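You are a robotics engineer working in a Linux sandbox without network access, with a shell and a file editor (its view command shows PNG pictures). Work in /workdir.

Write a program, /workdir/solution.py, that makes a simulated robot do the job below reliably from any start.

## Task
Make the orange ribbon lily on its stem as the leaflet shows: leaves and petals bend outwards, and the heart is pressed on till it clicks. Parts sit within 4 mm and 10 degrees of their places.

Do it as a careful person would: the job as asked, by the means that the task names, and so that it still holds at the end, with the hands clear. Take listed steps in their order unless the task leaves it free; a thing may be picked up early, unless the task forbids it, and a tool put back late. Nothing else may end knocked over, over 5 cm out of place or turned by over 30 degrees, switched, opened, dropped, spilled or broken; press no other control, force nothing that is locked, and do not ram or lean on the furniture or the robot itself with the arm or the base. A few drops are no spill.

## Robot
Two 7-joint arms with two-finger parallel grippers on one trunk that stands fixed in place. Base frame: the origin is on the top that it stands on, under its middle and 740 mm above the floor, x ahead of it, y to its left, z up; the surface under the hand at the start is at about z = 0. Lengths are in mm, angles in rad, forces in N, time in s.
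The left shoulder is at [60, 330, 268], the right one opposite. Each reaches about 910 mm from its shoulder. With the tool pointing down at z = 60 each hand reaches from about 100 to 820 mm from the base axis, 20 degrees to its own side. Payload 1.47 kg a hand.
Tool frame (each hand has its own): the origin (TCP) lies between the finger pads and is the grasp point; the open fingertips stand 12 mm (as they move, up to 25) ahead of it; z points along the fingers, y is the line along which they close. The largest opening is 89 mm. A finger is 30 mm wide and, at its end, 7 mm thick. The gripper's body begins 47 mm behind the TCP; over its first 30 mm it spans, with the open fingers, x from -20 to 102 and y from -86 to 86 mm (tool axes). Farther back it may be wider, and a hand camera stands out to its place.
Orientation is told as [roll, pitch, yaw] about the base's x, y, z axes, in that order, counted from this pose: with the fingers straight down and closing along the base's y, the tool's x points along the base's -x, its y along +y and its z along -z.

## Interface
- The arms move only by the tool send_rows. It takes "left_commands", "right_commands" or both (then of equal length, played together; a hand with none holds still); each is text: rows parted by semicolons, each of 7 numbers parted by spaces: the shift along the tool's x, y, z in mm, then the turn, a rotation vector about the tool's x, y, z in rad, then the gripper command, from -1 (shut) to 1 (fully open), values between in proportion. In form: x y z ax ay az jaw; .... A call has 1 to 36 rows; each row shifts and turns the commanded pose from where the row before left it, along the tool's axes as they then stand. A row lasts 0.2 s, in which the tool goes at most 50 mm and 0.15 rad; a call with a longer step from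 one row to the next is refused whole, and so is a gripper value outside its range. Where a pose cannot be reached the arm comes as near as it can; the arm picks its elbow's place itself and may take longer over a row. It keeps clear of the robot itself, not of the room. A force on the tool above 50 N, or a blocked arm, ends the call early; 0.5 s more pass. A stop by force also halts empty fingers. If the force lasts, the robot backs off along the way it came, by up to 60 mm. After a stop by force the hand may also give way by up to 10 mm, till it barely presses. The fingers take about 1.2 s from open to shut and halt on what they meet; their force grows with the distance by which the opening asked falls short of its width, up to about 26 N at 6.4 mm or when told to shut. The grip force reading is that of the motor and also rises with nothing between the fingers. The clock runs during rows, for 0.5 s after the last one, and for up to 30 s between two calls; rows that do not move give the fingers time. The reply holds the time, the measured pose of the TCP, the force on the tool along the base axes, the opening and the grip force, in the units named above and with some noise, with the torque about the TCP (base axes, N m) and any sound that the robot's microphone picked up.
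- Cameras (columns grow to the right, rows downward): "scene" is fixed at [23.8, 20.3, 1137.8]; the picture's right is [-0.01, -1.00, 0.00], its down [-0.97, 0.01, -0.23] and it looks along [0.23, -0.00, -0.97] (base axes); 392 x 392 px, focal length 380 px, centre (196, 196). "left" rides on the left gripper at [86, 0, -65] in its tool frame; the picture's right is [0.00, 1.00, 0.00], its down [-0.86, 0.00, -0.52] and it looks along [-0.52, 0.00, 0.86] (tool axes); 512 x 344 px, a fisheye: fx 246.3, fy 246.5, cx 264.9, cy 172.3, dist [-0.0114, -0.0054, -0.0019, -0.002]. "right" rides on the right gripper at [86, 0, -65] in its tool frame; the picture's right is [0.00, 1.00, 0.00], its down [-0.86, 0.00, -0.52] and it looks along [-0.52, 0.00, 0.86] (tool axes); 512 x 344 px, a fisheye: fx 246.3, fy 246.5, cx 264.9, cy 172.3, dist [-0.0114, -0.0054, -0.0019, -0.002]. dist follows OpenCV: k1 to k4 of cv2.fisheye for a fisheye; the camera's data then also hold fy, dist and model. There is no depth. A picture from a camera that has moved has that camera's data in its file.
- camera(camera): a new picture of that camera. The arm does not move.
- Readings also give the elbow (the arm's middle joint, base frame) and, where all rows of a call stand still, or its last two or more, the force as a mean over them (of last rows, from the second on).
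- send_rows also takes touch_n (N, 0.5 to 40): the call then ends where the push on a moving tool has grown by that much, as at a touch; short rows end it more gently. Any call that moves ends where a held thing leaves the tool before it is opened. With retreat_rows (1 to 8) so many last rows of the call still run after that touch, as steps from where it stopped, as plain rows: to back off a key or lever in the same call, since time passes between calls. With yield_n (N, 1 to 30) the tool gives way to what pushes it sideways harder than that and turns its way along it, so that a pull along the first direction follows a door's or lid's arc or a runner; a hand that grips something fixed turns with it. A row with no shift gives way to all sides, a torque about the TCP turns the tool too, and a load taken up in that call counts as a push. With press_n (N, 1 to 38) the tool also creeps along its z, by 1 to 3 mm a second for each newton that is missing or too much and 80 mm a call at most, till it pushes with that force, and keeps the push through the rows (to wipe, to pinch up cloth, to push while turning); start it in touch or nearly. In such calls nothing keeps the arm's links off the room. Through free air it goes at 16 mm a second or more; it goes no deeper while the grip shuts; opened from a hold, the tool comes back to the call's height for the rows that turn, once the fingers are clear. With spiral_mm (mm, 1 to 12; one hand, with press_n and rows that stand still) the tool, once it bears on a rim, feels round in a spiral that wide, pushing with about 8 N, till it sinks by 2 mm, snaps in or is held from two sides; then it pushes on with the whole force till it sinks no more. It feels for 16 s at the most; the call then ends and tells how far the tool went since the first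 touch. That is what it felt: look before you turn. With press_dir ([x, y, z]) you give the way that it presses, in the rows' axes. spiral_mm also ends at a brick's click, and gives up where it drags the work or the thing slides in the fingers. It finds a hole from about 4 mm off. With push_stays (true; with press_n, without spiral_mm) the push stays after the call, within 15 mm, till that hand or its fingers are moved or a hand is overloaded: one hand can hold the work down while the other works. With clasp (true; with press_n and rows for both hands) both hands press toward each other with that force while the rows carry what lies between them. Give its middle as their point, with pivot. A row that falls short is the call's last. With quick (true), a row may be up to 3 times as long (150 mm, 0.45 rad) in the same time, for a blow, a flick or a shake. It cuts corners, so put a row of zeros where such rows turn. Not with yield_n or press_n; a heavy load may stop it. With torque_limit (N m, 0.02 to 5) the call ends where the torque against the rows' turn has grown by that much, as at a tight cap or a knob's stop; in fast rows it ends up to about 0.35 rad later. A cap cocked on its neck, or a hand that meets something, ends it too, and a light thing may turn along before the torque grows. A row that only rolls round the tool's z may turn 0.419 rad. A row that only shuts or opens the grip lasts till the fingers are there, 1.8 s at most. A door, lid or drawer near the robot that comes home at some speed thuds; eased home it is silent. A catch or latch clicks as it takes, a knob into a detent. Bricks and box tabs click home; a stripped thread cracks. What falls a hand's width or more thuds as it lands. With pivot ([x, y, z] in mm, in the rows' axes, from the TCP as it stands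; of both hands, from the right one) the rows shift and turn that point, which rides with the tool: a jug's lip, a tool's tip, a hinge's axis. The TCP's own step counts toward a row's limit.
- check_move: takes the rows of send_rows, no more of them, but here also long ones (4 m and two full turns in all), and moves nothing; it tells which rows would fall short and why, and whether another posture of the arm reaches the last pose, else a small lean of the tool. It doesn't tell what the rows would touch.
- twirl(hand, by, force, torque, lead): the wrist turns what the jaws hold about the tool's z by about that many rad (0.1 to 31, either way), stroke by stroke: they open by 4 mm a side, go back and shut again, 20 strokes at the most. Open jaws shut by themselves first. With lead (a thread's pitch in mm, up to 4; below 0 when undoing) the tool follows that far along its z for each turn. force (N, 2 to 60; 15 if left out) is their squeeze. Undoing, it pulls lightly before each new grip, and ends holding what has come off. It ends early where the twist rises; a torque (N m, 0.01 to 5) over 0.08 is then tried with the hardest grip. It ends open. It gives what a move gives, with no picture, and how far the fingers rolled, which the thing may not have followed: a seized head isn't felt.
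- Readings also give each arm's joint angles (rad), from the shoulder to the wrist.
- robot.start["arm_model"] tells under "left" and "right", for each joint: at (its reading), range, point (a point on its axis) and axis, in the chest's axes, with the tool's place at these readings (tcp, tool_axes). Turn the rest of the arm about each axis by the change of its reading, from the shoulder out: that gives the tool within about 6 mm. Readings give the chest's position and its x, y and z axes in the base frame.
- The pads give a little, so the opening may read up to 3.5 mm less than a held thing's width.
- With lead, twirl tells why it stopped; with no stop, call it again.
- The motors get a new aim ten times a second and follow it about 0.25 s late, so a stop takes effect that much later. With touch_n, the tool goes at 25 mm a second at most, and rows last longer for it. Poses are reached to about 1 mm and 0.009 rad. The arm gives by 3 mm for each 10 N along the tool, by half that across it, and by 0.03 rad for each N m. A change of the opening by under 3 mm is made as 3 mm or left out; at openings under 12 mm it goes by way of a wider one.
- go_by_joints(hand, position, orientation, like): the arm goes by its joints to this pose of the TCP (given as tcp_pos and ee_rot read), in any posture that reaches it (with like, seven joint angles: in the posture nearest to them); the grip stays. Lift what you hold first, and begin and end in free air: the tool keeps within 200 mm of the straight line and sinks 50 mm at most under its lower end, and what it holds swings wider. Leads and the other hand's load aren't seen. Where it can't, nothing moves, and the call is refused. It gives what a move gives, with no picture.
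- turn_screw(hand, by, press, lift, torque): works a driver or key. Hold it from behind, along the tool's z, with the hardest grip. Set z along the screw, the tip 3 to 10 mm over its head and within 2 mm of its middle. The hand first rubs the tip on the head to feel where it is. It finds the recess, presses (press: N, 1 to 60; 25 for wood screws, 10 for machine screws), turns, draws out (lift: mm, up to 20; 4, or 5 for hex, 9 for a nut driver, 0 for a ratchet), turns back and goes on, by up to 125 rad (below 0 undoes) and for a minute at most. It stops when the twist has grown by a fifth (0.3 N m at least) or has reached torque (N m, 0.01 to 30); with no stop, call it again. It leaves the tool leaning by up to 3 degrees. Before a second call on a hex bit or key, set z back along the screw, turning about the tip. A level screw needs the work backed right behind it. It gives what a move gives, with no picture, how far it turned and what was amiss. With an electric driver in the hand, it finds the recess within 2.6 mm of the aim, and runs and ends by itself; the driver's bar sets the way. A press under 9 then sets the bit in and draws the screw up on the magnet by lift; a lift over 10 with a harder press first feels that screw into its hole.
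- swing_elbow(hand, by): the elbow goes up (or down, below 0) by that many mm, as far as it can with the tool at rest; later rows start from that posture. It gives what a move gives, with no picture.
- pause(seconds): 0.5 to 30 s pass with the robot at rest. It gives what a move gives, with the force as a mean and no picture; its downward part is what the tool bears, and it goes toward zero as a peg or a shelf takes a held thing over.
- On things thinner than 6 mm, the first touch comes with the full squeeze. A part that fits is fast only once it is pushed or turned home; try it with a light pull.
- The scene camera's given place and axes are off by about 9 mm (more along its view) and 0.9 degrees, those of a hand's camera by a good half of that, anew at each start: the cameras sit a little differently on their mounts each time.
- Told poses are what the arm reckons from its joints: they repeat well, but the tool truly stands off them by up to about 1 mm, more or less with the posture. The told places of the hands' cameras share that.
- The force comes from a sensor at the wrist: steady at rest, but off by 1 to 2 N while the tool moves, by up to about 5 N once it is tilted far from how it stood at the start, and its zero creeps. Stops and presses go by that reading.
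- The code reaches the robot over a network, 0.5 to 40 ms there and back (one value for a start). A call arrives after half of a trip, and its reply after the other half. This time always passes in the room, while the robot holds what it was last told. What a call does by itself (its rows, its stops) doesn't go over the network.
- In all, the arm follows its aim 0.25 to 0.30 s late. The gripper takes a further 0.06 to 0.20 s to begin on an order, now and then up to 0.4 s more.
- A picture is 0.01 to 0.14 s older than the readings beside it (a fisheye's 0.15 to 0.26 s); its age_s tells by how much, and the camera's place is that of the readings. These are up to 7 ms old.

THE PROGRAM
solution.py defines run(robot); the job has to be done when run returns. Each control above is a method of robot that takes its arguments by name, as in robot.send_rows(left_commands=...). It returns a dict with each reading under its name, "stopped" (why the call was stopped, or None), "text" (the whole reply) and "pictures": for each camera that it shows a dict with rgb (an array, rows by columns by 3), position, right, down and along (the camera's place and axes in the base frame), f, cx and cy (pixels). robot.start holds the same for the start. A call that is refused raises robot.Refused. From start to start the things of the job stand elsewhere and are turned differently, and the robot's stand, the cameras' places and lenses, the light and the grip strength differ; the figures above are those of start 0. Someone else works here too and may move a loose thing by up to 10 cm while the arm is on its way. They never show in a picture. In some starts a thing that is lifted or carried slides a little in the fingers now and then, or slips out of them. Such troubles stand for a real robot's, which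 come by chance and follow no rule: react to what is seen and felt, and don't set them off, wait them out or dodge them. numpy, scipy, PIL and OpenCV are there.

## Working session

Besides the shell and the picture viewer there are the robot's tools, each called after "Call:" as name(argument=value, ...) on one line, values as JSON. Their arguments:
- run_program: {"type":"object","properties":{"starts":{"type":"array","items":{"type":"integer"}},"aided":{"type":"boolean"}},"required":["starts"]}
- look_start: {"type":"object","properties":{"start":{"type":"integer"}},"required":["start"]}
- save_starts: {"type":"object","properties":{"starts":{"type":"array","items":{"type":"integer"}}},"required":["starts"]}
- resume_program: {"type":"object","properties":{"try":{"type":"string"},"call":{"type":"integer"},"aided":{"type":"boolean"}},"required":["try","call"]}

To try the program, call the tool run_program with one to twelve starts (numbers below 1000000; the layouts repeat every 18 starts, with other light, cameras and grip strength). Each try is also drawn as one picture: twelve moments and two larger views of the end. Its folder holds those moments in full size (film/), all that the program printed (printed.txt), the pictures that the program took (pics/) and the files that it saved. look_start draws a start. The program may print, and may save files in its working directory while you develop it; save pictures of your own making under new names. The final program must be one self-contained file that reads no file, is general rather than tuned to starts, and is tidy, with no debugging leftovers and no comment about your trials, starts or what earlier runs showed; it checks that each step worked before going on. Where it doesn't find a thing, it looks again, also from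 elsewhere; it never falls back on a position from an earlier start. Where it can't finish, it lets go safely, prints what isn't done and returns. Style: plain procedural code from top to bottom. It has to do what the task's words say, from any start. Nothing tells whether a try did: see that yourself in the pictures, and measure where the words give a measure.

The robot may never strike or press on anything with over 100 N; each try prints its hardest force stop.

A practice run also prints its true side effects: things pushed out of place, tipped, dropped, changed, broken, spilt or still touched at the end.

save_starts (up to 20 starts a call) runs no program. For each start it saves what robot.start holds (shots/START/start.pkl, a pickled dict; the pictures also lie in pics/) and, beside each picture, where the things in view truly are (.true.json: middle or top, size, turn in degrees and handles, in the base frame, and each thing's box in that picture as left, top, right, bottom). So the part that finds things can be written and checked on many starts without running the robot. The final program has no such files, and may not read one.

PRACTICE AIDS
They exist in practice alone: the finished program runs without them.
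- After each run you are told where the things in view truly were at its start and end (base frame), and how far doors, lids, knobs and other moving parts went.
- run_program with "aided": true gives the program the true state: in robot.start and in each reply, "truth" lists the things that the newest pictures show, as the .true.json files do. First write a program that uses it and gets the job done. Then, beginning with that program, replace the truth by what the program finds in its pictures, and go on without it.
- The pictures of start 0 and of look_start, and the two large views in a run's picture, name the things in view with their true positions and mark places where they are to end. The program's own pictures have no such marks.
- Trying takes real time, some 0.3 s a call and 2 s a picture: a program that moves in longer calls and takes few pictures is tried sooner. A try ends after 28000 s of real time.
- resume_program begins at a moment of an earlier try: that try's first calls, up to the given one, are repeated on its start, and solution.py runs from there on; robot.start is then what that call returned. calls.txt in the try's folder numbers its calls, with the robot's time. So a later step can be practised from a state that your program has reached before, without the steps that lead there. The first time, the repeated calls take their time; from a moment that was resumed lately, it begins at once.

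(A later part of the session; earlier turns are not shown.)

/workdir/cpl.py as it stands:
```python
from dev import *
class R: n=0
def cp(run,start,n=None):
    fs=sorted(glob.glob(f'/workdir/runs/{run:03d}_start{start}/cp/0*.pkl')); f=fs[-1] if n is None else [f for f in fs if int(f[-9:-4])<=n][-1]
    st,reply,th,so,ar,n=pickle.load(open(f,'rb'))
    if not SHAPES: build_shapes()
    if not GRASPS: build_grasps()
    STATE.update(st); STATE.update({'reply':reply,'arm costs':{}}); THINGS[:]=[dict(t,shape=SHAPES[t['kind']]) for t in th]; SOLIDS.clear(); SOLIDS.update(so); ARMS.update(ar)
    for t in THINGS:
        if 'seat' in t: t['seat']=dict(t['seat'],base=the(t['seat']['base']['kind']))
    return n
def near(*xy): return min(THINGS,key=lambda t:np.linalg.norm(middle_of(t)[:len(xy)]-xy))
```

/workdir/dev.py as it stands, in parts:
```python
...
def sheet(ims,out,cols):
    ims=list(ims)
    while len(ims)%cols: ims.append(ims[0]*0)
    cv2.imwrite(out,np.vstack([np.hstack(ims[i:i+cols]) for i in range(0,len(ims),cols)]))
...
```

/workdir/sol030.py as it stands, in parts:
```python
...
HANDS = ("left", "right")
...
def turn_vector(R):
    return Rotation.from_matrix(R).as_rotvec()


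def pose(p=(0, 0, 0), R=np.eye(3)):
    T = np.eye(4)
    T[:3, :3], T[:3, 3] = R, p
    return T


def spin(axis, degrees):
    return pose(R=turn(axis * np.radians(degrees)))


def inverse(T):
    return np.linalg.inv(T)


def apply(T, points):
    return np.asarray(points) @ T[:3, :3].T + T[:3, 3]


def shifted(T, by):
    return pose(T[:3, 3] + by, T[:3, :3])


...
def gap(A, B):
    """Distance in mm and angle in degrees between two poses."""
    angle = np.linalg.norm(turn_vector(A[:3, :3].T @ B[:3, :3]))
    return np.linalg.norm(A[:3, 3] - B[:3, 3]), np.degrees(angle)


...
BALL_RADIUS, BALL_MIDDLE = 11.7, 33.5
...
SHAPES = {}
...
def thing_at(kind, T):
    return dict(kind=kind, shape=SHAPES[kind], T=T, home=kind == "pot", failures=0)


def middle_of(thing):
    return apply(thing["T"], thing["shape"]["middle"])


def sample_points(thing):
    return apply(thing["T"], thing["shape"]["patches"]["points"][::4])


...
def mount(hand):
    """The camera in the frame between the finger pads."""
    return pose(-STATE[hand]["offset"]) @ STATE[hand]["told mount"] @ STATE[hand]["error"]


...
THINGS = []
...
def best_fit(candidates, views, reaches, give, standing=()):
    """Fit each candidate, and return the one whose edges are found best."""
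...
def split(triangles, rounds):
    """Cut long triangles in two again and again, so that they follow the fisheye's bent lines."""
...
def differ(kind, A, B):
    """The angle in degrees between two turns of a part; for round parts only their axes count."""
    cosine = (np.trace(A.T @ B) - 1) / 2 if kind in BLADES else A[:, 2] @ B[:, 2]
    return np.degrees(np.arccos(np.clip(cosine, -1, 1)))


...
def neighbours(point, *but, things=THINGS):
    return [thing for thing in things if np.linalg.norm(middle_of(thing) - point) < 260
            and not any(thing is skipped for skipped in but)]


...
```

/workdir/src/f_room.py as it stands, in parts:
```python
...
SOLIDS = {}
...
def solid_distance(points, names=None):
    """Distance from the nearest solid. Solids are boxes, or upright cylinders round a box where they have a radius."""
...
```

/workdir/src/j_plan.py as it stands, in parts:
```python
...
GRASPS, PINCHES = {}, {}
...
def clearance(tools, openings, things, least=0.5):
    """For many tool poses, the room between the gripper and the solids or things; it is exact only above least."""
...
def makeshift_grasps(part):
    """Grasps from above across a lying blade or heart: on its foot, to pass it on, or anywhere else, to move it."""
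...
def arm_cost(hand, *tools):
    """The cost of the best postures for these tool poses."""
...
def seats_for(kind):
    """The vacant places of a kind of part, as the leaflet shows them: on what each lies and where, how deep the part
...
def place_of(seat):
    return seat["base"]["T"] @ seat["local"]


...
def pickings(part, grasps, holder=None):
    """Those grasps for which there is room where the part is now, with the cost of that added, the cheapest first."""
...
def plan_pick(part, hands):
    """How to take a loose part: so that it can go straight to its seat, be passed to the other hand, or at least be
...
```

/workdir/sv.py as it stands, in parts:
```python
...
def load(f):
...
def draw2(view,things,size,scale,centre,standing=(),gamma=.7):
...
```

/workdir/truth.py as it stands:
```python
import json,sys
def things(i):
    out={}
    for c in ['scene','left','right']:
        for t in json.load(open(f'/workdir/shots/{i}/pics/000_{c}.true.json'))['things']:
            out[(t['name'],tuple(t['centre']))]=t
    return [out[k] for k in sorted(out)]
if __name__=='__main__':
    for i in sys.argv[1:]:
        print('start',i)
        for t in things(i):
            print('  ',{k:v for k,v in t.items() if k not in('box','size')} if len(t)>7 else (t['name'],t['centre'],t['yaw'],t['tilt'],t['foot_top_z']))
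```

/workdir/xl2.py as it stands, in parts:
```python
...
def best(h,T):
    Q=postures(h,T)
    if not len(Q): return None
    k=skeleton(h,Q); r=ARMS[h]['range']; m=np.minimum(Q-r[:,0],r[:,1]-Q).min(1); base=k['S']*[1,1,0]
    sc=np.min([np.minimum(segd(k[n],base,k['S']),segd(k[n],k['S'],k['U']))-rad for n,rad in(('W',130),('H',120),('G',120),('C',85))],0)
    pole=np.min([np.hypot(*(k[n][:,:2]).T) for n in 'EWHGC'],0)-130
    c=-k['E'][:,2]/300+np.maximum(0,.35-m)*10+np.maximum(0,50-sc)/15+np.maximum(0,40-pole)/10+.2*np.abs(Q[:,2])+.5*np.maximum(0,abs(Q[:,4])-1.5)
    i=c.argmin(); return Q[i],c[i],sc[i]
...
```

View /workdir/v/a.png

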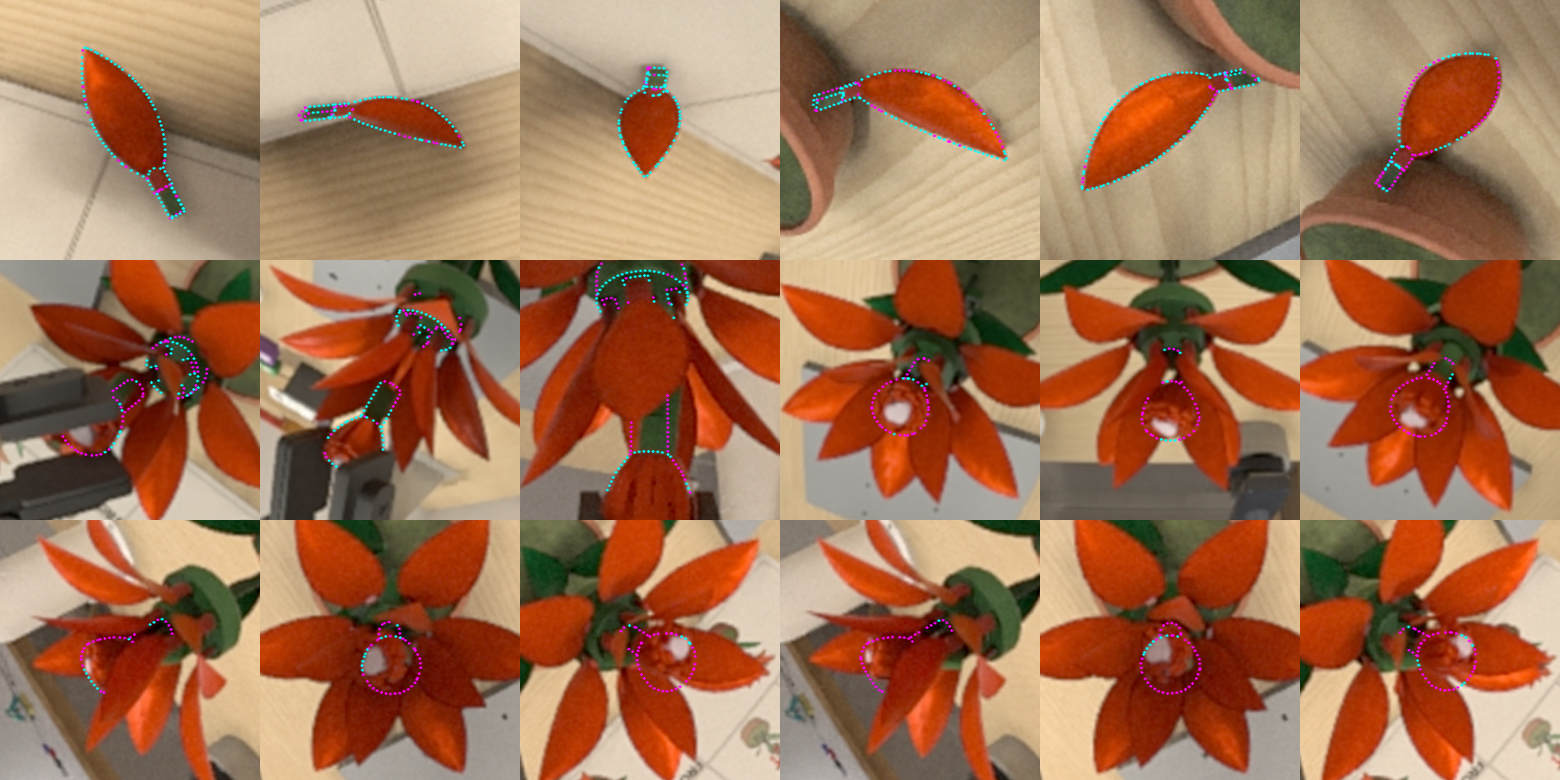

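```bash
cd /workdir; sed -n 1,147p src/c_shapes.py | grep -v "^$" | cut -c1-170; cat dev.py | head -30
```

```text
# ---------------------------------------------------------------- the shapes of the things
PARTS = (["long leaf"] * 2 + ["short leaf"] * 2 + ["large ring", "small ring"] + ["wide petal"] * 6
         + ["upright petal"] * 4 + ["heart"])
# Length, bend at the root and at the tip in degrees, and half widths at the stations along the midrib.
STATIONS = (0, 0.1, 0.28, 0.5, 0.72, 0.9, 1)
BLADES = {"long leaf": (87.0, 23.9, 68.2, (4.0, 8.05, 12.13, 13.1, 9.8, 4.45, 0.45)),
          "short leaf": (50.6, 39.7, 77.9, (3.7, 6.8, 9.9, 10.6, 8.03, 3.8, 0.68)),
          "wide petal": (64.8, 38.7, 76.6, (3.8, 8.9, 13.85, 15.12, 11.4, 5.28, 0.6)),
          "upright petal": (54.9, 17.3, 31.8, (3.6, 7.65, 11.25, 12.1, 9.1, 4.25, 0.6))}
# Radius, number of slots, their distance from the axis, and the radius of the hole's corners.
RINGS = {"large ring": (23.0, 6, 17.95, 5.4), "small ring": (14.5, 4, 10.15, 4.7)}
BUD = ((5.6, 19.0), (9.1, 24.0), (11.3, 29.5), (12.3, 35.0), (11.4, 38.0), (9.3, 40.2))
# To the touch the heart's bud is a ball.
BALL_RADIUS, BALL_MIDDLE = 11.7, 33.5
RACK_SLOTS = {"wide rack": [(x, y) for x in (-35, 50) for y in (-75, 0, 75)],
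              "mixed rack": [(x, y) for x in (-45, 40) for y in (-87, -29, 29, 87)]}
RACK_HALF, RACK_HOLE = (128.0, 115.0), (-102, 0)
TAB, SLOT_DEPTH, RING_HEIGHT, RACK_HEIGHT = 11.0, 10.0, 13.0, 14.0
# The leaves' sockets by their turns about the stem: distance from it, bottom and top.
SOCKETS = {0: (20, 40.4, 53.4), 90: (7.1, 72.7, 85.5)}
SHOULDER, PIN_FOOT, PIN_TOP = 135.5, 160.6, 171.0
SHAPES = {}
def blade_point(kind, along, across):
    """Points of a blade (along: 0 to 1, across: -1 to 1); its tab stands on the origin and it bends towards x."""
    length, root, tip, widths = BLADES[kind]
    root, tip = np.radians([root, tip])
    angle = root + (tip - root) * along
    radius = length / (tip - root)
    half = CubicSpline(STATIONS, widths)(along)
    cup = 0.26 * half * np.abs(across) ** 1.8
    x = radius * (np.cos(root) - np.cos(angle)) - cup * np.cos(angle)
    z = radius * (np.sin(angle) - np.sin(root)) + cup * np.sin(angle) + 18.3
    return np.stack(np.broadcast_arrays(x, half * across, z), -1)
def blade_pieces(kind):
    paint = GREEN if "leaf" in kind else RED
    along = (1 - np.cos(np.linspace(0, np.pi, 19))) / 4 + np.linspace(0, 0.5, 19)
    collar = [polygon(size, z, 12) * (2.0, 3.7, 1) for size, z in ((1, TAB), (1, 17.7), (0.4, 19.9))]
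    return [loft(blade_point(kind, along[:, None], np.linspace(-1, 1, 7)), paint, False),
            loft(collar, paint), box((-1.2, -3, 0), (1.2, 3, TAB), GREEN)]
def ring_pieces(kind):
    radius, count, distance, hole = RINGS[kind]
    phase = 0.5 if count == 6 else 0
    top = RING_HEIGHT + 0.05
    pieces = [lathe([(radius - 2.3, 0), (radius, 3.1), (radius, RING_HEIGHT)], GREEN, 36),
              mark(polygon(hole, top, count, phase)), mark(polygon(hole, -0.05, count, phase)[::-1])]
    return pieces + [placed(spin(Z, 360 / count * k), mark(oblong(distance, 0, 1.95, 3.8, top))) for k in range(count)]
def pot_pieces():
    pieces = [lathe([(53, 0), (62, 34.5), (62, 44.3), (56.8, 44.3), (56.8, 40.4)], CLAY, 48),
              lathe([(2.9, 40.4), (2.9, 127.3), (7, 133.9), (7, SHOULDER)], GREEN, 16),
              lathe([(4.65, SHOULDER), (4.65, 147.3)], GREEN, 6, 0.5),
              lathe([(3.75, 147.3), (3.75, PIN_FOOT)], GREEN, 4, 0.5),
              lathe([(2, PIN_FOOT), (2, PIN_TOP - 1), (1.2, PIN_TOP)], PLAIN, 12)]
    for angle in range(0, 360, 90):
        r, bottom, top = SOCKETS[angle % 180]
        pieces += [placed(spin(Z, angle), piece) for piece in
                   (box((r - 4.5, -6.15, bottom), (r + 4.5, 6.15, top)), mark(oblong(r, 0, 1.95, 3.75, top + 0.05)))]
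    return pieces
def rack_pieces(kind):
    top = RACK_HEIGHT + 0.05
    pieces = [loft([oblong(0, 0, *RACK_HALF, z) for z in (0, RACK_HEIGHT)], PLAIN)]
    pieces += [mark(oblong(x, y, 1.9, 3.9, top)) for x, y in RACK_SLOTS[kind]]
    return pieces + [mark(polygon(5.8, top, 16) + (*RACK_HOLE, 0))] * (kind == "mixed rack")
def patches(shape, count=64):
    """A mesh cut down to a few spots of equal area, with their normals and paints."""
    corners = shape["V"][shape["F"]]
    area = np.linalg.norm(np.cross(corners[:, 1] - corners[:, 0], corners[:, 2] - corners[:, 0]), axis=1) / 2
    area *= shape["paint"] != PLAIN
    face = np.searchsorted(np.cumsum(area), (np.arange(count) + 0.5) / count * area.sum())
    shares = np.random.default_rng(0).dirichlet((2, 2, 2), count)
    sheet = np.isin(face, np.flatnonzero(shape["sheet"]))
    return dict(points=np.einsum("nk,nkd->nd", shares, corners[face]), paint=shape["paint"][face],
                normal=shape["normal"][face] * np.where(sheet, 1, 0.5)[:, None] * area.sum() / count)
def surface_points(shape, spacing):
    """Points all over a mesh, about that far apart."""
    corners = shape["V"][shape["F"]]
    size = np.linalg.norm(corners - np.roll(corners, 1, 1), axis=2).max(1)
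    counts = np.ceil(2 * size / spacing).astype(int)
    points = [shape["V"]]
    for count in np.unique(counts):
        shares = np.array([(i, j, count - i - j) for i in range(count + 1) for j in range(count + 1 - i)]) / count
        points.append((shares @ corners[counts == count]).reshape(-1, 3))
    points = np.vstack(points)
    return points[np.unique(np.round(points / spacing), axis=0, return_index=True)[1]]
def build_shapes():
    pieces = {kind: blade_pieces(kind) for kind in BLADES}
    pieces.update({kind: ring_pieces(kind) for kind in RINGS})
    pieces["heart"] = [lathe([(5, 0), (5, 19.6)], GREEN, 16), lathe(BUD, RED, 16)]
    pieces["pot"] = pot_pieces()
    pieces.update({kind: rack_pieces(kind) for kind in RACK_SLOTS})
    for kind in pieces:
        shape = SHAPES[kind] = mesh(pieces[kind])
        if kind not in RACK_SLOTS:
            shape["sheet"] = np.arange(len(shape["F"])) < len(pieces[kind][0][1]) * (kind in BLADES)
            shape["points"], shape["patches"] = surface_points(shape, 2.0), patches(shape)
            shape["beads"] = surface_points(shape, 12.0)
            shape["colour"] = np.bincount(shape["patches"]["paint"]).argmax()
    ball = [(BALL_RADIUS * np.sin(angle), BALL_MIDDLE - BALL_RADIUS * np.cos(angle)) for angle in np.radians(range(30, 180, 12))]
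    SHAPES["heart"]["points"] = surface_points(mesh([lathe([(5, 0), *ball], PLAIN, 24)]), 2.0)
def thing_at(kind, T):
    return dict(kind=kind, shape=SHAPES[kind], T=T, home=kind == "pot", failures=0)
def middle_of(thing):
    return apply(thing["T"], thing["shape"]["middle"])
def sample_points(thing):
    return apply(thing["T"], thing["shape"]["patches"]["points"][::4])
def fingertip(opening):
    """How far the fingertips stand ahead of the TCP: they swing forward as they shut."""
    return np.sqrt(55 ** 2 - (opening / 2 - 9) ** 2) - 30
def gripper_boxes(opening):
    """Low and high corners of the boxes that make up a gripper, in its tool frame; the two fingers come first."""
    y, tip = opening / 2, fingertip(opening)
    finger = [((-16, y, tip - 38), (16, y + 7, tip)), ((-8, y, tip - 50), (8, y + 13, tip - 11)),
              ((-14, min(y, 10), tip - 75), (14, y + 24, tip - 36)), ((-8, 0, -70), (8, y + 47, tip - 52))]
    boxes = []
    for low, high in finger:
        boxes += [(low, high), ((low[0], -high[1], low[2]), (high[0], -low[1], high[2]))]
    boxes += [((-22, -53, -80), (29, 53, -46)), ((-38, -53, -150), (38, 53, -70)), ((-59, -16, -117), (0, 16, -79)),
              ((70, -17, -97), (112, 17, -56)), ((0, -12, -150), (100, 12, -85)), ((-42, -56, -280), (42, 42, -150))]
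    return np.array(boxes, float)
import glob,pickle,time,os,sys
for f in sorted(glob.glob('/workdir/src/*.py')): exec(compile(open(f).read(),f,'exec'))
np.set_printoptions(precision=2,suppress=True,linewidth=170)
from truth import things as truth
class Fake:
    def camera(s,camera): return {'pictures':{camera:s.pic}}
def logdir(i): return f'/workdir/runs/{"007" if i==0 else "008" if i<10 else "009"}_start{i}'
def survey_views(i):
    r=Fake(); r.start=pickle.load(open(f'/workdir/shots/{i}/start.pkl','rb')); begin(r); build_shapes(); V=[]
    for tag,h,p,rd in pickle.load(open(logdir(i)+'/log.pkl','rb'))[0]:
        if tag=='survey': r.pic=p; STATE['reply']=rd; V.append(look(h))
    return V
def calibrated(i):
    V=survey_views(i); f=f'/workdir/cache/cal{i}.pkl'
    if not os.path.exists(f):
        spots=calibrate(V)
        for h in HANDS: find_fingers(h,[v for v in V if v['hand']==h])
        pickle.dump((spots,[v['told'] for v in V],{h:STATE[h] for h in HANDS}),open(f,'wb'))
    spots,told,st=pickle.load(open(f,"rb")); [STATE[h].update(st[h]) for h in HANDS]
    for v,t in zip(V,told): v['told']=t; settle(v)
    return V,spots
def draw(view,things,size=70,scale=4,centre=None,standing=(),gamma=1,text=None):
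    c=project(view,middle_of(things[0])) if centre is None else np.array(centre) if len(centre)==2 else project(view,np.array(centre))
    M=np.array([[1/scale,0,c[0]-size],[0,1/scale,c[1]-size]])
    im=cv2.warpAffine(255*(view['rgb']/255)**gamma,M,(int(2*size*scale),)*2,flags=cv2.INTER_CUBIC|cv2.WARP_INVERSE_MAP).clip(0,255).astype(np.uint8)[:,:,::-1].copy()
    for t in things:
        cover=np.concatenate([view['cover'],triangles_of([(s['shape'],s['T']) for s in list(things)+list(standing) if s is not t])])
        pts,n,pa,_=outline(t["shape"],t["T"],view,cover,[],2); uv=(project(view,apply(t['T'],pts))-c+size)*scale
        for u,k in zip(uv,pa): cv2.circle(im,tuple(np.round(u*8).astype(int)),5,(255,255,0) if k else (0,255,255),-1,cv2.LINE_AA,3)
    if text: cv2.putText(im,text,(2,12),0,.4,(255,255,255),1)
```

```bash
cd /workdir; for f in runs/027_start3[345689] runs/030_start4[2458]; do awk '/PART heart/{p=1} p' $f/log.txt | grep -E " (held|measure|feel|before) " | cut -c13-260; echo; done
```

```text
   held 0.86 [ 0.06  0.47 -0.8 ] 5.7
   measure 3 0.82 0.55 part [-0.01 -0.14 -0.08] 1.0 seat [ 0.02  0.29 -0.02] 0.2
   feel 0 0 0 6 0.1 0.0 10.4 -0.0 -0.0 0.2|0.2 0.2 7.6 -0.8 0.5 1.8|-0.3 0.3 6.8 -1.4 0.1 4.2
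   feel 0.7 0 0 3 0.6 0.1 7.9 -0.5 0.1 1.4|0.5 -0.0 7.8 -0.8 0.3 1.2|0.1 0.4 7.0 -1.4 -0.8 3.6
   feel -0.7 0 0 7 -0.9 0.0 7.3 0.0 -0.2 0.0|-0.5 0.0 0.9 0.0 -0.2 0.1
   before release [0.04 0.51 0.89] [-0.23 -0.01  0.12] 22.9

   held 0.89 [-0.59  0.27 -0.42] 4.9
   measure 3 0.91 0.58 part [ 0.03 -0.08  0.03] 1.6 seat [-0.1   0.74 -0.65] 0.4
   feel 0 0 0 13 -0.0 -0.2 10.4 0.1 -0.1 -0.3|0.0 0.4 5.1 -1.6 0.4 0.8|-0.4 0.0 4.4 0.4 1.6 -0.2|-0.5 0.8 0.5 0.1 -0.2 0.4
   before release [0.81 0.52 0.48] [-0.19 -0.09  0.37] 22.8

   held 0.85 [ 1.08  0.69 -0.02] 3.8
   measure 3 0.88 0.42 part [-0.09 -0.06  0.13] 0.2 seat [-0.45 -0.4  -0.55] 0.4
   feel 0 0 0 11 -0.2 0.0 10.6 -0.0 0.2 0.1|-0.4 -0.3 2.3 0.1 0.2 1.6|-0.5 -0.3 2.0 0.2 0.2 2.6
   before release [-0.34 -0.49  2.8 ] [ 0.28 -0.03  0.01] 22.4

   held 0.84 [-0.09 -1.63  0.5 ] 3.9
   measure 3 0.84 0.43 part [-0.16  0.01  0.  ] 6.6 seat [-0.31  0.22  0.01] 0.3
   feel 0 0 0 11 -0.0 -0.1 10.3 0.1 0.0 0.1|-0.0 0.0 0.8 0.1 0.2 0.5
   before release [-0.02 -0.    0.78] [0.02 0.17 0.47] 23.2

   held 0.91 [ 1.32 -0.01  0.64] 8.2
   measure 3 0.88 0.41 part [ 0.02  0.03 -0.06] 3.1 seat [-0.32  0.07  0.16] 0.6
   feel 0 0 0 11 0.1 0.3 10.8 -0.0 0.0 0.2|-0.6 0.4 5.8 0.4 -0.9 0.5|-0.2 0.3 2.2 -0.2 -0.2 1.8|-0.4 0.3 1.8 -0.1 -0.1 2.6
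   before release [-0.48  0.04  2.74] [ 0.32 -0.26  0.34] 23.2

   held 0.81 [ 0.53 -1.68 -0.86] 2.6
   measure 3 0.8 0.5 part [-0.03  0.07 -0.13] 0.5 seat [-0.54 -0.7  -0.47] 0.3
   feel 0 0 0 12 -0.1 -0.0 10.4 0.1 0.0 0.0|0.1 0.1 0.5 0.1 0.1 1.3
   before release [-0.22  0.05  1.32] [ 0.19 -0.04  0.15] 22.4

   held 0.82 [ 0.17 -0.77 -0.43] 4.8
   measure 3 0.83 0.54 part [ 0.02  0.01 -0.02] 4.9 seat [ 0.09 -0.31 -0.14] 0.3
   feel 0 0 0 11 -0.0 0.0 10.6 -0.2 0.1 0.1|0.4 0.1 7.0 -0.1 0.5 1.4|0.0 0.4 5.8 -0.1 0.9 1.4|0.1 0.4 0.8 0.8 1.8 0.7
   before release [0.42 0.05 0.77] [ 1.9  -0.15  0.68] 22.7

   held 0.93 [1.44 2.56 0.89] 4.3
   measure 3 0.92 0.53 part [-0.11  0.03 -0.01] 0.5 seat [-0.64  0.27  0.29] 0.6
   feel 0 0 0 13 0.1 -0.0 10.6 -0.3 -0.4 0.1|-0.1 -0.2 7.6 -0.5 -0.0 0.8|-0.5 -0.2 6.8 -1.0 0.2 1.5|-0.7 -0.3 6.0 -1.0 1.4 0.7|-1.2 0.5 5.8 -0.0 -0.7 0.0|-1.1 0.0 1.9 0.8 -0.4 0.2|-1.2 -0.0 0.6 1.9 -0.4 2.7
   before release [ 1.19 -0.12  1.5 ] [-0.51  0.14  0.15] 22.8

   held 0.87 [-1.21 -0.27  0.49] 1.2
   measure 3 0.86 0.52 part [-0.    0.02  0.02] 0.5 seat [-0.41  0.16 -0.08] 0.8
   feel 0 0 0 13 0.1 0.2 10.7 0.1 0.2 0.2|-0.2 0.2 6.7 -0.4 -0.2 0.8|-0.0 0.2 6.0 -1.3 -0.6 0.6|0.3 0.0 5.4 -1.9 -1.1 1.1|-0.8 -0.0 2.0 0.2 0.1 1.4|-0.8 -0.0 1.5 0.4 0.2 2.2|-0.8 0.2 0.6 0.7 0.1 3.6
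   before release [ 0.78 -0.17  1.45] [-0.14 -0.07  0.13] 22.9

   held 0.88 [-1.11 -2.07 -0.16] 4.6
   measure 3 0.88 0.49 part [-0.12  0.52  0.41] 3.4 seat [0.1  0.07 0.09] 0.9
   feel 0 0 0 12 0.1 -0.0 10.4 -0.0 -0.1 0.2|-0.0 0.1 1.4 0.1 0.0 1.5|-0.0 0.1 1.2 0.2 0.0 2.5
   before release [0.32 0.23 1.95] [ 0.11 -0.15  0.47] 22.4
```

```bash
cd /workdir; cat > q1.py <<'E'
from cpl import *
import re
for run,s in [(27,33),(27,34),(27,35),(27,36),(27,38),(27,39),(30,42),(30,44),(30,45),(30,48),(30,43)]:
    cp(run,s)
    for f in sorted(glob.glob(f'runs/{run:03d}_start{s}/shots/*_measure.pkl'))[-2:]:
        views,found,standing,c=pickle.load(open(f,'rb'))
        if found[0]['kind']!='heart': continue
        v=views[-1]; tool=v['camera']@inverse(mount(v['hand']))
        part=dict(found[0],shape=SHAPES['heart'])
        THINGS[:]=[dict(t,shape=SHAPES[t['kind']]) for t in standing+found[1:]]
        g=inverse(part['T'])@tool
        seats=seats_for('heart'); seat=min(seats,key=lambda s:gap(place_of(s),part['T'])[1])
        T=place_of(seat)@g; others=neighbours(place_of(seat)[:3,3],part)
        yaw=np.degrees(turn_vector(seat['local'][:3,:3])[2])
        print(s,f[-17:-12],v['hand'],round(yaw),T[:3,2],T[:3,1],apply(inverse(g),BALL_MIDDLE*Z),clearance(np.array([shifted(T,h*Z) for h in (0,2,5,8,11,14)]),23,others,-9).round(1))
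E
OMP_NUM_THREADS=1 python q1.py
```

```text
33 01808 left -45 [ 0.05 -0.75 -0.66] [ 1.    0.08 -0.01] [ 9.61 -0.08 23.41] [0.  0.4 2.4 3.9 5.8 7.6]
34 02298 right -135 [ 0.03  0.58 -0.81] [-1.    0.04 -0.  ] [12.69  0.16 22.09] [0.  0.5 1.6 3.7 5.5 7.5]
35 01699 left 90 [ 0.36  0.24 -0.9 ] [-0.57  0.82 -0.01] [ 8.69 -0.09 22.25] [0.9 2.  3.1 4.5 5.8 7.1]
36 01631 left 30 [ 0.57  0.11 -0.82] [-0.13  0.99  0.04] [10.7  -0.09 21.76] [0.7 1.4 3.  4.9 6.7 8. ]
38 01601 left 90 [ 0.21  0.33 -0.92] [-0.82  0.57  0.02] [ 9.53  0.15 21.83] [0.  0.5 1.5 3.2 5.5 7.4]
39 01712 left 165 [ 0.3  -0.48 -0.82] [0.87 0.49 0.03] [10.66  0.2  23.71] [1.2 1.9 3.2 4.7 5.6 6.9]
42 01654 left 30 [ 0.14 -0.58 -0.8 ] [0.97 0.24 0.  ] [ 9.21 -0.15 23.68] [1.4 2.  3.4 4.5 5.8 7.1]
44 02261 left 135 [-0.77  0.   -0.64] [-0.06 -1.    0.07] [ 9.05 -0.18 21.77] [0.  0.  0.  1.7 3.9 5.9]
45 01643 left -90 [-0.39  0.1  -0.92] [-0.27 -0.96  0.01] [ 9.01  0.37 22.01] [0.  0.7 2.5 4.4 5.9 7.1]
48 01699 left -90 [ 0.16 -0.36 -0.92] [0.95 0.29 0.06] [ 9.41  0.43 22.63] [0.  1.1 2.3 3.9 5.9 7.6]
43 02019 right -135 [ 0.01  0.61 -0.8 ] [-1.    0.02  0.01] [14.04  0.56 17.8 ] [0.  0.  0.8 2.2 4.3 6.5]
43 02231 right -105 [-0.3   0.59 -0.75] [-0.87 -0.48 -0.03] [11.55  0.43 21.6 ] [1.5 2.5 3.9 5.4 6.7 8.1]
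```

```bash
cd /workdir; cat > q2.py <<'E'
from sv import *
from cpl import *
rows=[]
for run,s in [(27,33),(27,34),(27,35),(27,36),(27,38),(27,39),(30,42),(30,44),(30,45),(30,48),(30,43)]:
    cp(run,s)
    for f in sorted(glob.glob(f'runs/{run:03d}_start{s}/shots/*_measure.pkl'))[-2:]:
        if pickle.load(open(f,'rb'))[1][0]['kind']!='heart': continue
        views,found,standing,c=load(f); part=found[0]; standing=standing+found[1:]
        give=(15,15,15,5,5,5)
        base=best_fit([dict(part)],views,(1.5,),give,standing)
        rivals=[thing_at('heart',part['T']@pose(BALL_MIDDLE*Z)@spin(Z,a)@spin(X,t)@spin(Z,-a)@pose(-BALL_MIDDLE*Z)) for t in (6,12) for a in range(0,360,60)]
        t0=time.time(); best=best_fit(rivals,views,(5,4,3,2,1.5),give,standing)
        print(s,f[-17:-12],round(base['support'],2),round(base['merit']),'|',round(best['support'],2),round(best['merit']),(best['T']-part['T'])[:3,3],round(differ('heart',best['T'][:3,:3],part['T'][:3,:3]),1),round(time.time()-t0,1),sorted(round(r['merit']) for r in rivals))
        if s==43: rows+=[cv2.resize(draw2(v,[best],40,5,apply(best['T'],12*Z),standing),(400,400)) for v in views[:3]]
sheet(rows,'v/a.png',3)
E
OMP_NUM_THREADS=1 python q2.py
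```

```text
33 01808 0.82 132 | 0.86 139 [ 0.01 -1.02  0.25] 5.1 1.5 [55, 57, 66, 72, 86, 86, 117, 124, 127, 131, 134, 139]
34 02298 0.91 197 | 0.88 190 [-0.06  0.39 -0.11] 0.3 1.6 [103, 112, 115, 145, 146, 151, 172, 187, 188, 189, 190, 190]
35 01699 0.87 115 | 0.9 120 [0.29 0.2  0.1 ] 0.8 1.5 [48, 48, 51, 61, 71, 85, 95, 112, 117, 117, 119, 120]
36 01631 0.82 179 | 0.82 182 [-0.17 -0.2  -0.19] 0.9 1.6 [102, 105, 127, 128, 130, 152, 166, 171, 177, 181, 182, 182]
38 01601 0.9 131 | 0.92 138 [ 0.   -0.08  0.06] 0.2 1.5 [51, 53, 74, 81, 93, 104, 114, 123, 126, 127, 138, 138]
39 01712 0.8 97 | 0.79 96 [ 0.36 -0.78 -0.03] 0.8 1.5 [37, 61, 66, 69, 71, 91, 91, 92, 93, 95, 95, 96]
42 01654 0.83 144 | 0.84 144 [ 0.32 -1.09 -0.09] 2.7 1.4 [66, 82, 91, 119, 125, 126, 128, 131, 136, 137, 139, 144]
44 02261 0.92 177 | 0.95 189 [0.4  0.19 0.06] 0.6 1.3 [90, 91, 101, 104, 112, 145, 156, 176, 176, 182, 184, 189]
45 01643 0.86 112 | 0.89 118 [-0.04  0.07  0.18] 0.8 1.5 [56, 66, 70, 78, 83, 91, 94, 95, 112, 114, 117, 118]
48 01699 0.87 145 | 0.89 153 [ 0.03 -0.01  0.06] 0.1 1.4 [86, 92, 102, 103, 114, 115, 146, 147, 150, 151, 152, 153]
43 02019 0.67 105 | 0.88 167 [-4.39 -0.72 -0.12] 8.8 1.5 [64, 78, 88, 88, 100, 100, 152, 153, 153, 160, 160, 167]
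43 02231 0.77 113 | 0.84 130 [-0.69 -5.29  1.  ] 9.5 1.6 [65, 93, 93, 100, 100, 101, 105, 106, 113, 113, 124, 130]
```

View /workdir/v/a.png

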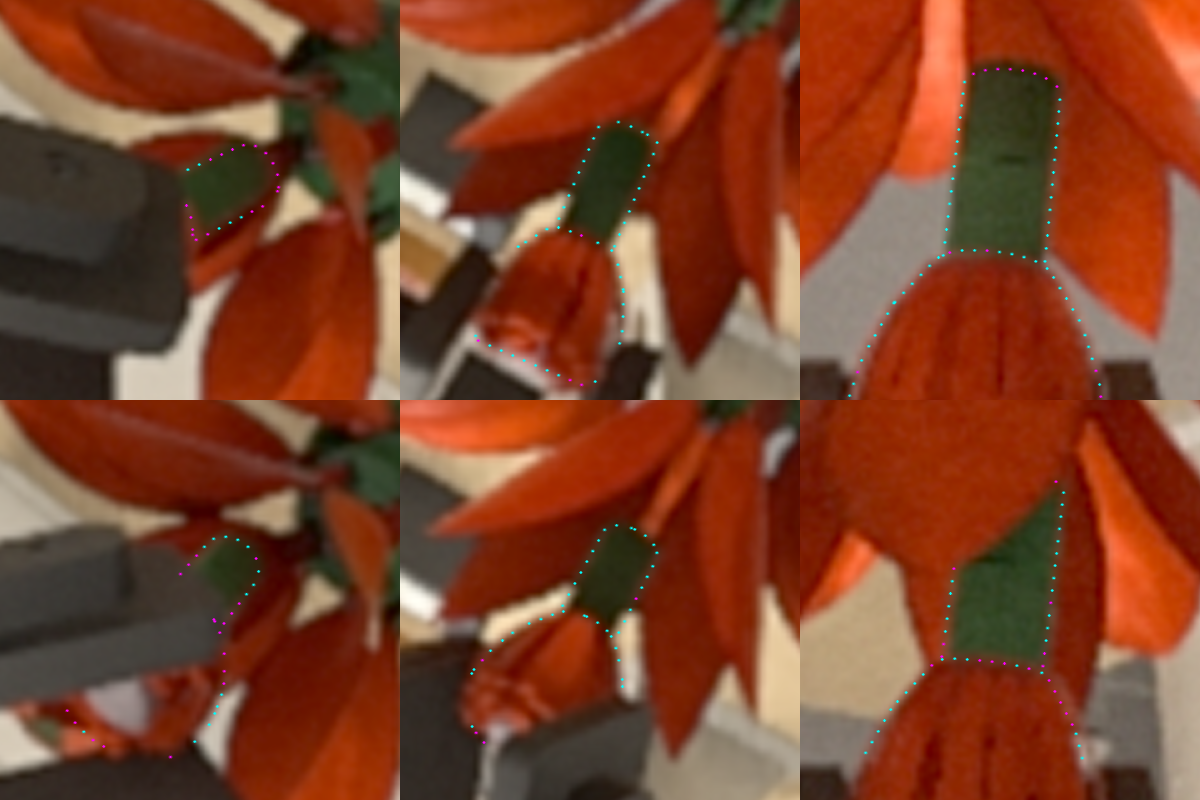

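```bash
cd /workdir; cat > q3.py <<'E'
from cpl import *
for run,s,n,xy in [(30,40,1869,(522,253)),(30,47,1106,(376,219))]:
    cp(run,s,n); part=near(*xy); print(s,part['kind'],part['T'][:3,3],part['T'][:3,2],part['failures'])
    print({k:(v[0][:3,3],v[0][:3,2],np.round(v[1]),np.round(v[2])) for k,v in SOLIDS.items() if k in('leaflet','wall')})
    print([(t['kind'],middle_of(t)) for t in THINGS if not t['home'] and np.linalg.norm(middle_of(t)-middle_of(part))<200])
    print('solid dist',solid_distance(sample_points(part),set(SOLIDS)-{'table','flower'}).round())
    for name,g in (('proper',GRASPS[part['kind']]),('makeshift',makeshift_grasps(part)),('pinch',PINCHES[part['kind']])):
        p=pickings(part,g); print(name,len(g),len(p),[(round(o['cost'],1),(part['T']@o['tool'])[:3,2],[round(arm_cost(h,part['T']@o['tool']),1) for h in HANDS]) for o in p[:3]])
    for h in HANDS: print(h,(plan_pick(part,[h]) or {}).get('cost'))
E
OMP_NUM_THREADS=1 python q3.py; grep -h "before release" runs/027*/log.txt runs/030*/log.txt | python -c "
import sys,re,numpy as np
d=[np.hypot(*[float(x) for x in re.search(r'\[([^\]]*)\]',l).group(1).split()][:2]) for l in sys.stdin]
print(len(d),np.sort(d)[-10:].round(1))"
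```

```text
40 upright petal [540.51 280.1   32.92] [-0.27 -0.74 -0.61] 3
{'leaflet': (array([585.1 , 239.81, 101.02]), array([-0.87, -0.02,  0.5 ]), array([-300., -186., -250.]), array([185., 207.,   3.])), 'wall': (array([0., 0., 0.]), array([0., 0., 1.]), array([  718., -2000.,  -100.]), array([2000, 2000, 2000]))}
[('upright petal', array([522.54, 253.46,  17.53]))]
solid dist [ 0.  2.  4.  5.  9. 13. -1.  0.  2.  7. 10. 15.  1.  1. -1.  1.]
proper 1020 0 []
makeshift 2420 0 []
pinch 488 0 []
left None
right None
47 wide petal [343.38 205.88  25.34] [ 0.49  0.19 -0.85] 4
{'leaflet': (array([582.5 ,  91.04, 107.12]), array([-0.87, -0.  ,  0.5 ]), array([-300., -165., -250.]), array([199., 227.,   3.])), 'wall': (array([0., 0., 0.]), array([0., 0., 1.]), array([  722., -2000.,  -100.]), array([2000, 2000, 2000]))}
[('wide rack', array([354.34, 409.85,   7.68])), ('upright petal', array([269.75,  51.69,   2.96])), ('wide petal', array([376.74, 218.98,  16.75]))]
solid dist [84. 70. 65. 77. 67. 60. 62. 84. 84. 77. 60. 82. 65. 86. 85. 85.]
proper 970 0 []
makeshift 1876 0 []
pinch 488 0 []
left None
right None
214 [1.1 1.1 1.1 1.1 1.2 1.2 1.3 1.3 1.6 3.2]
```

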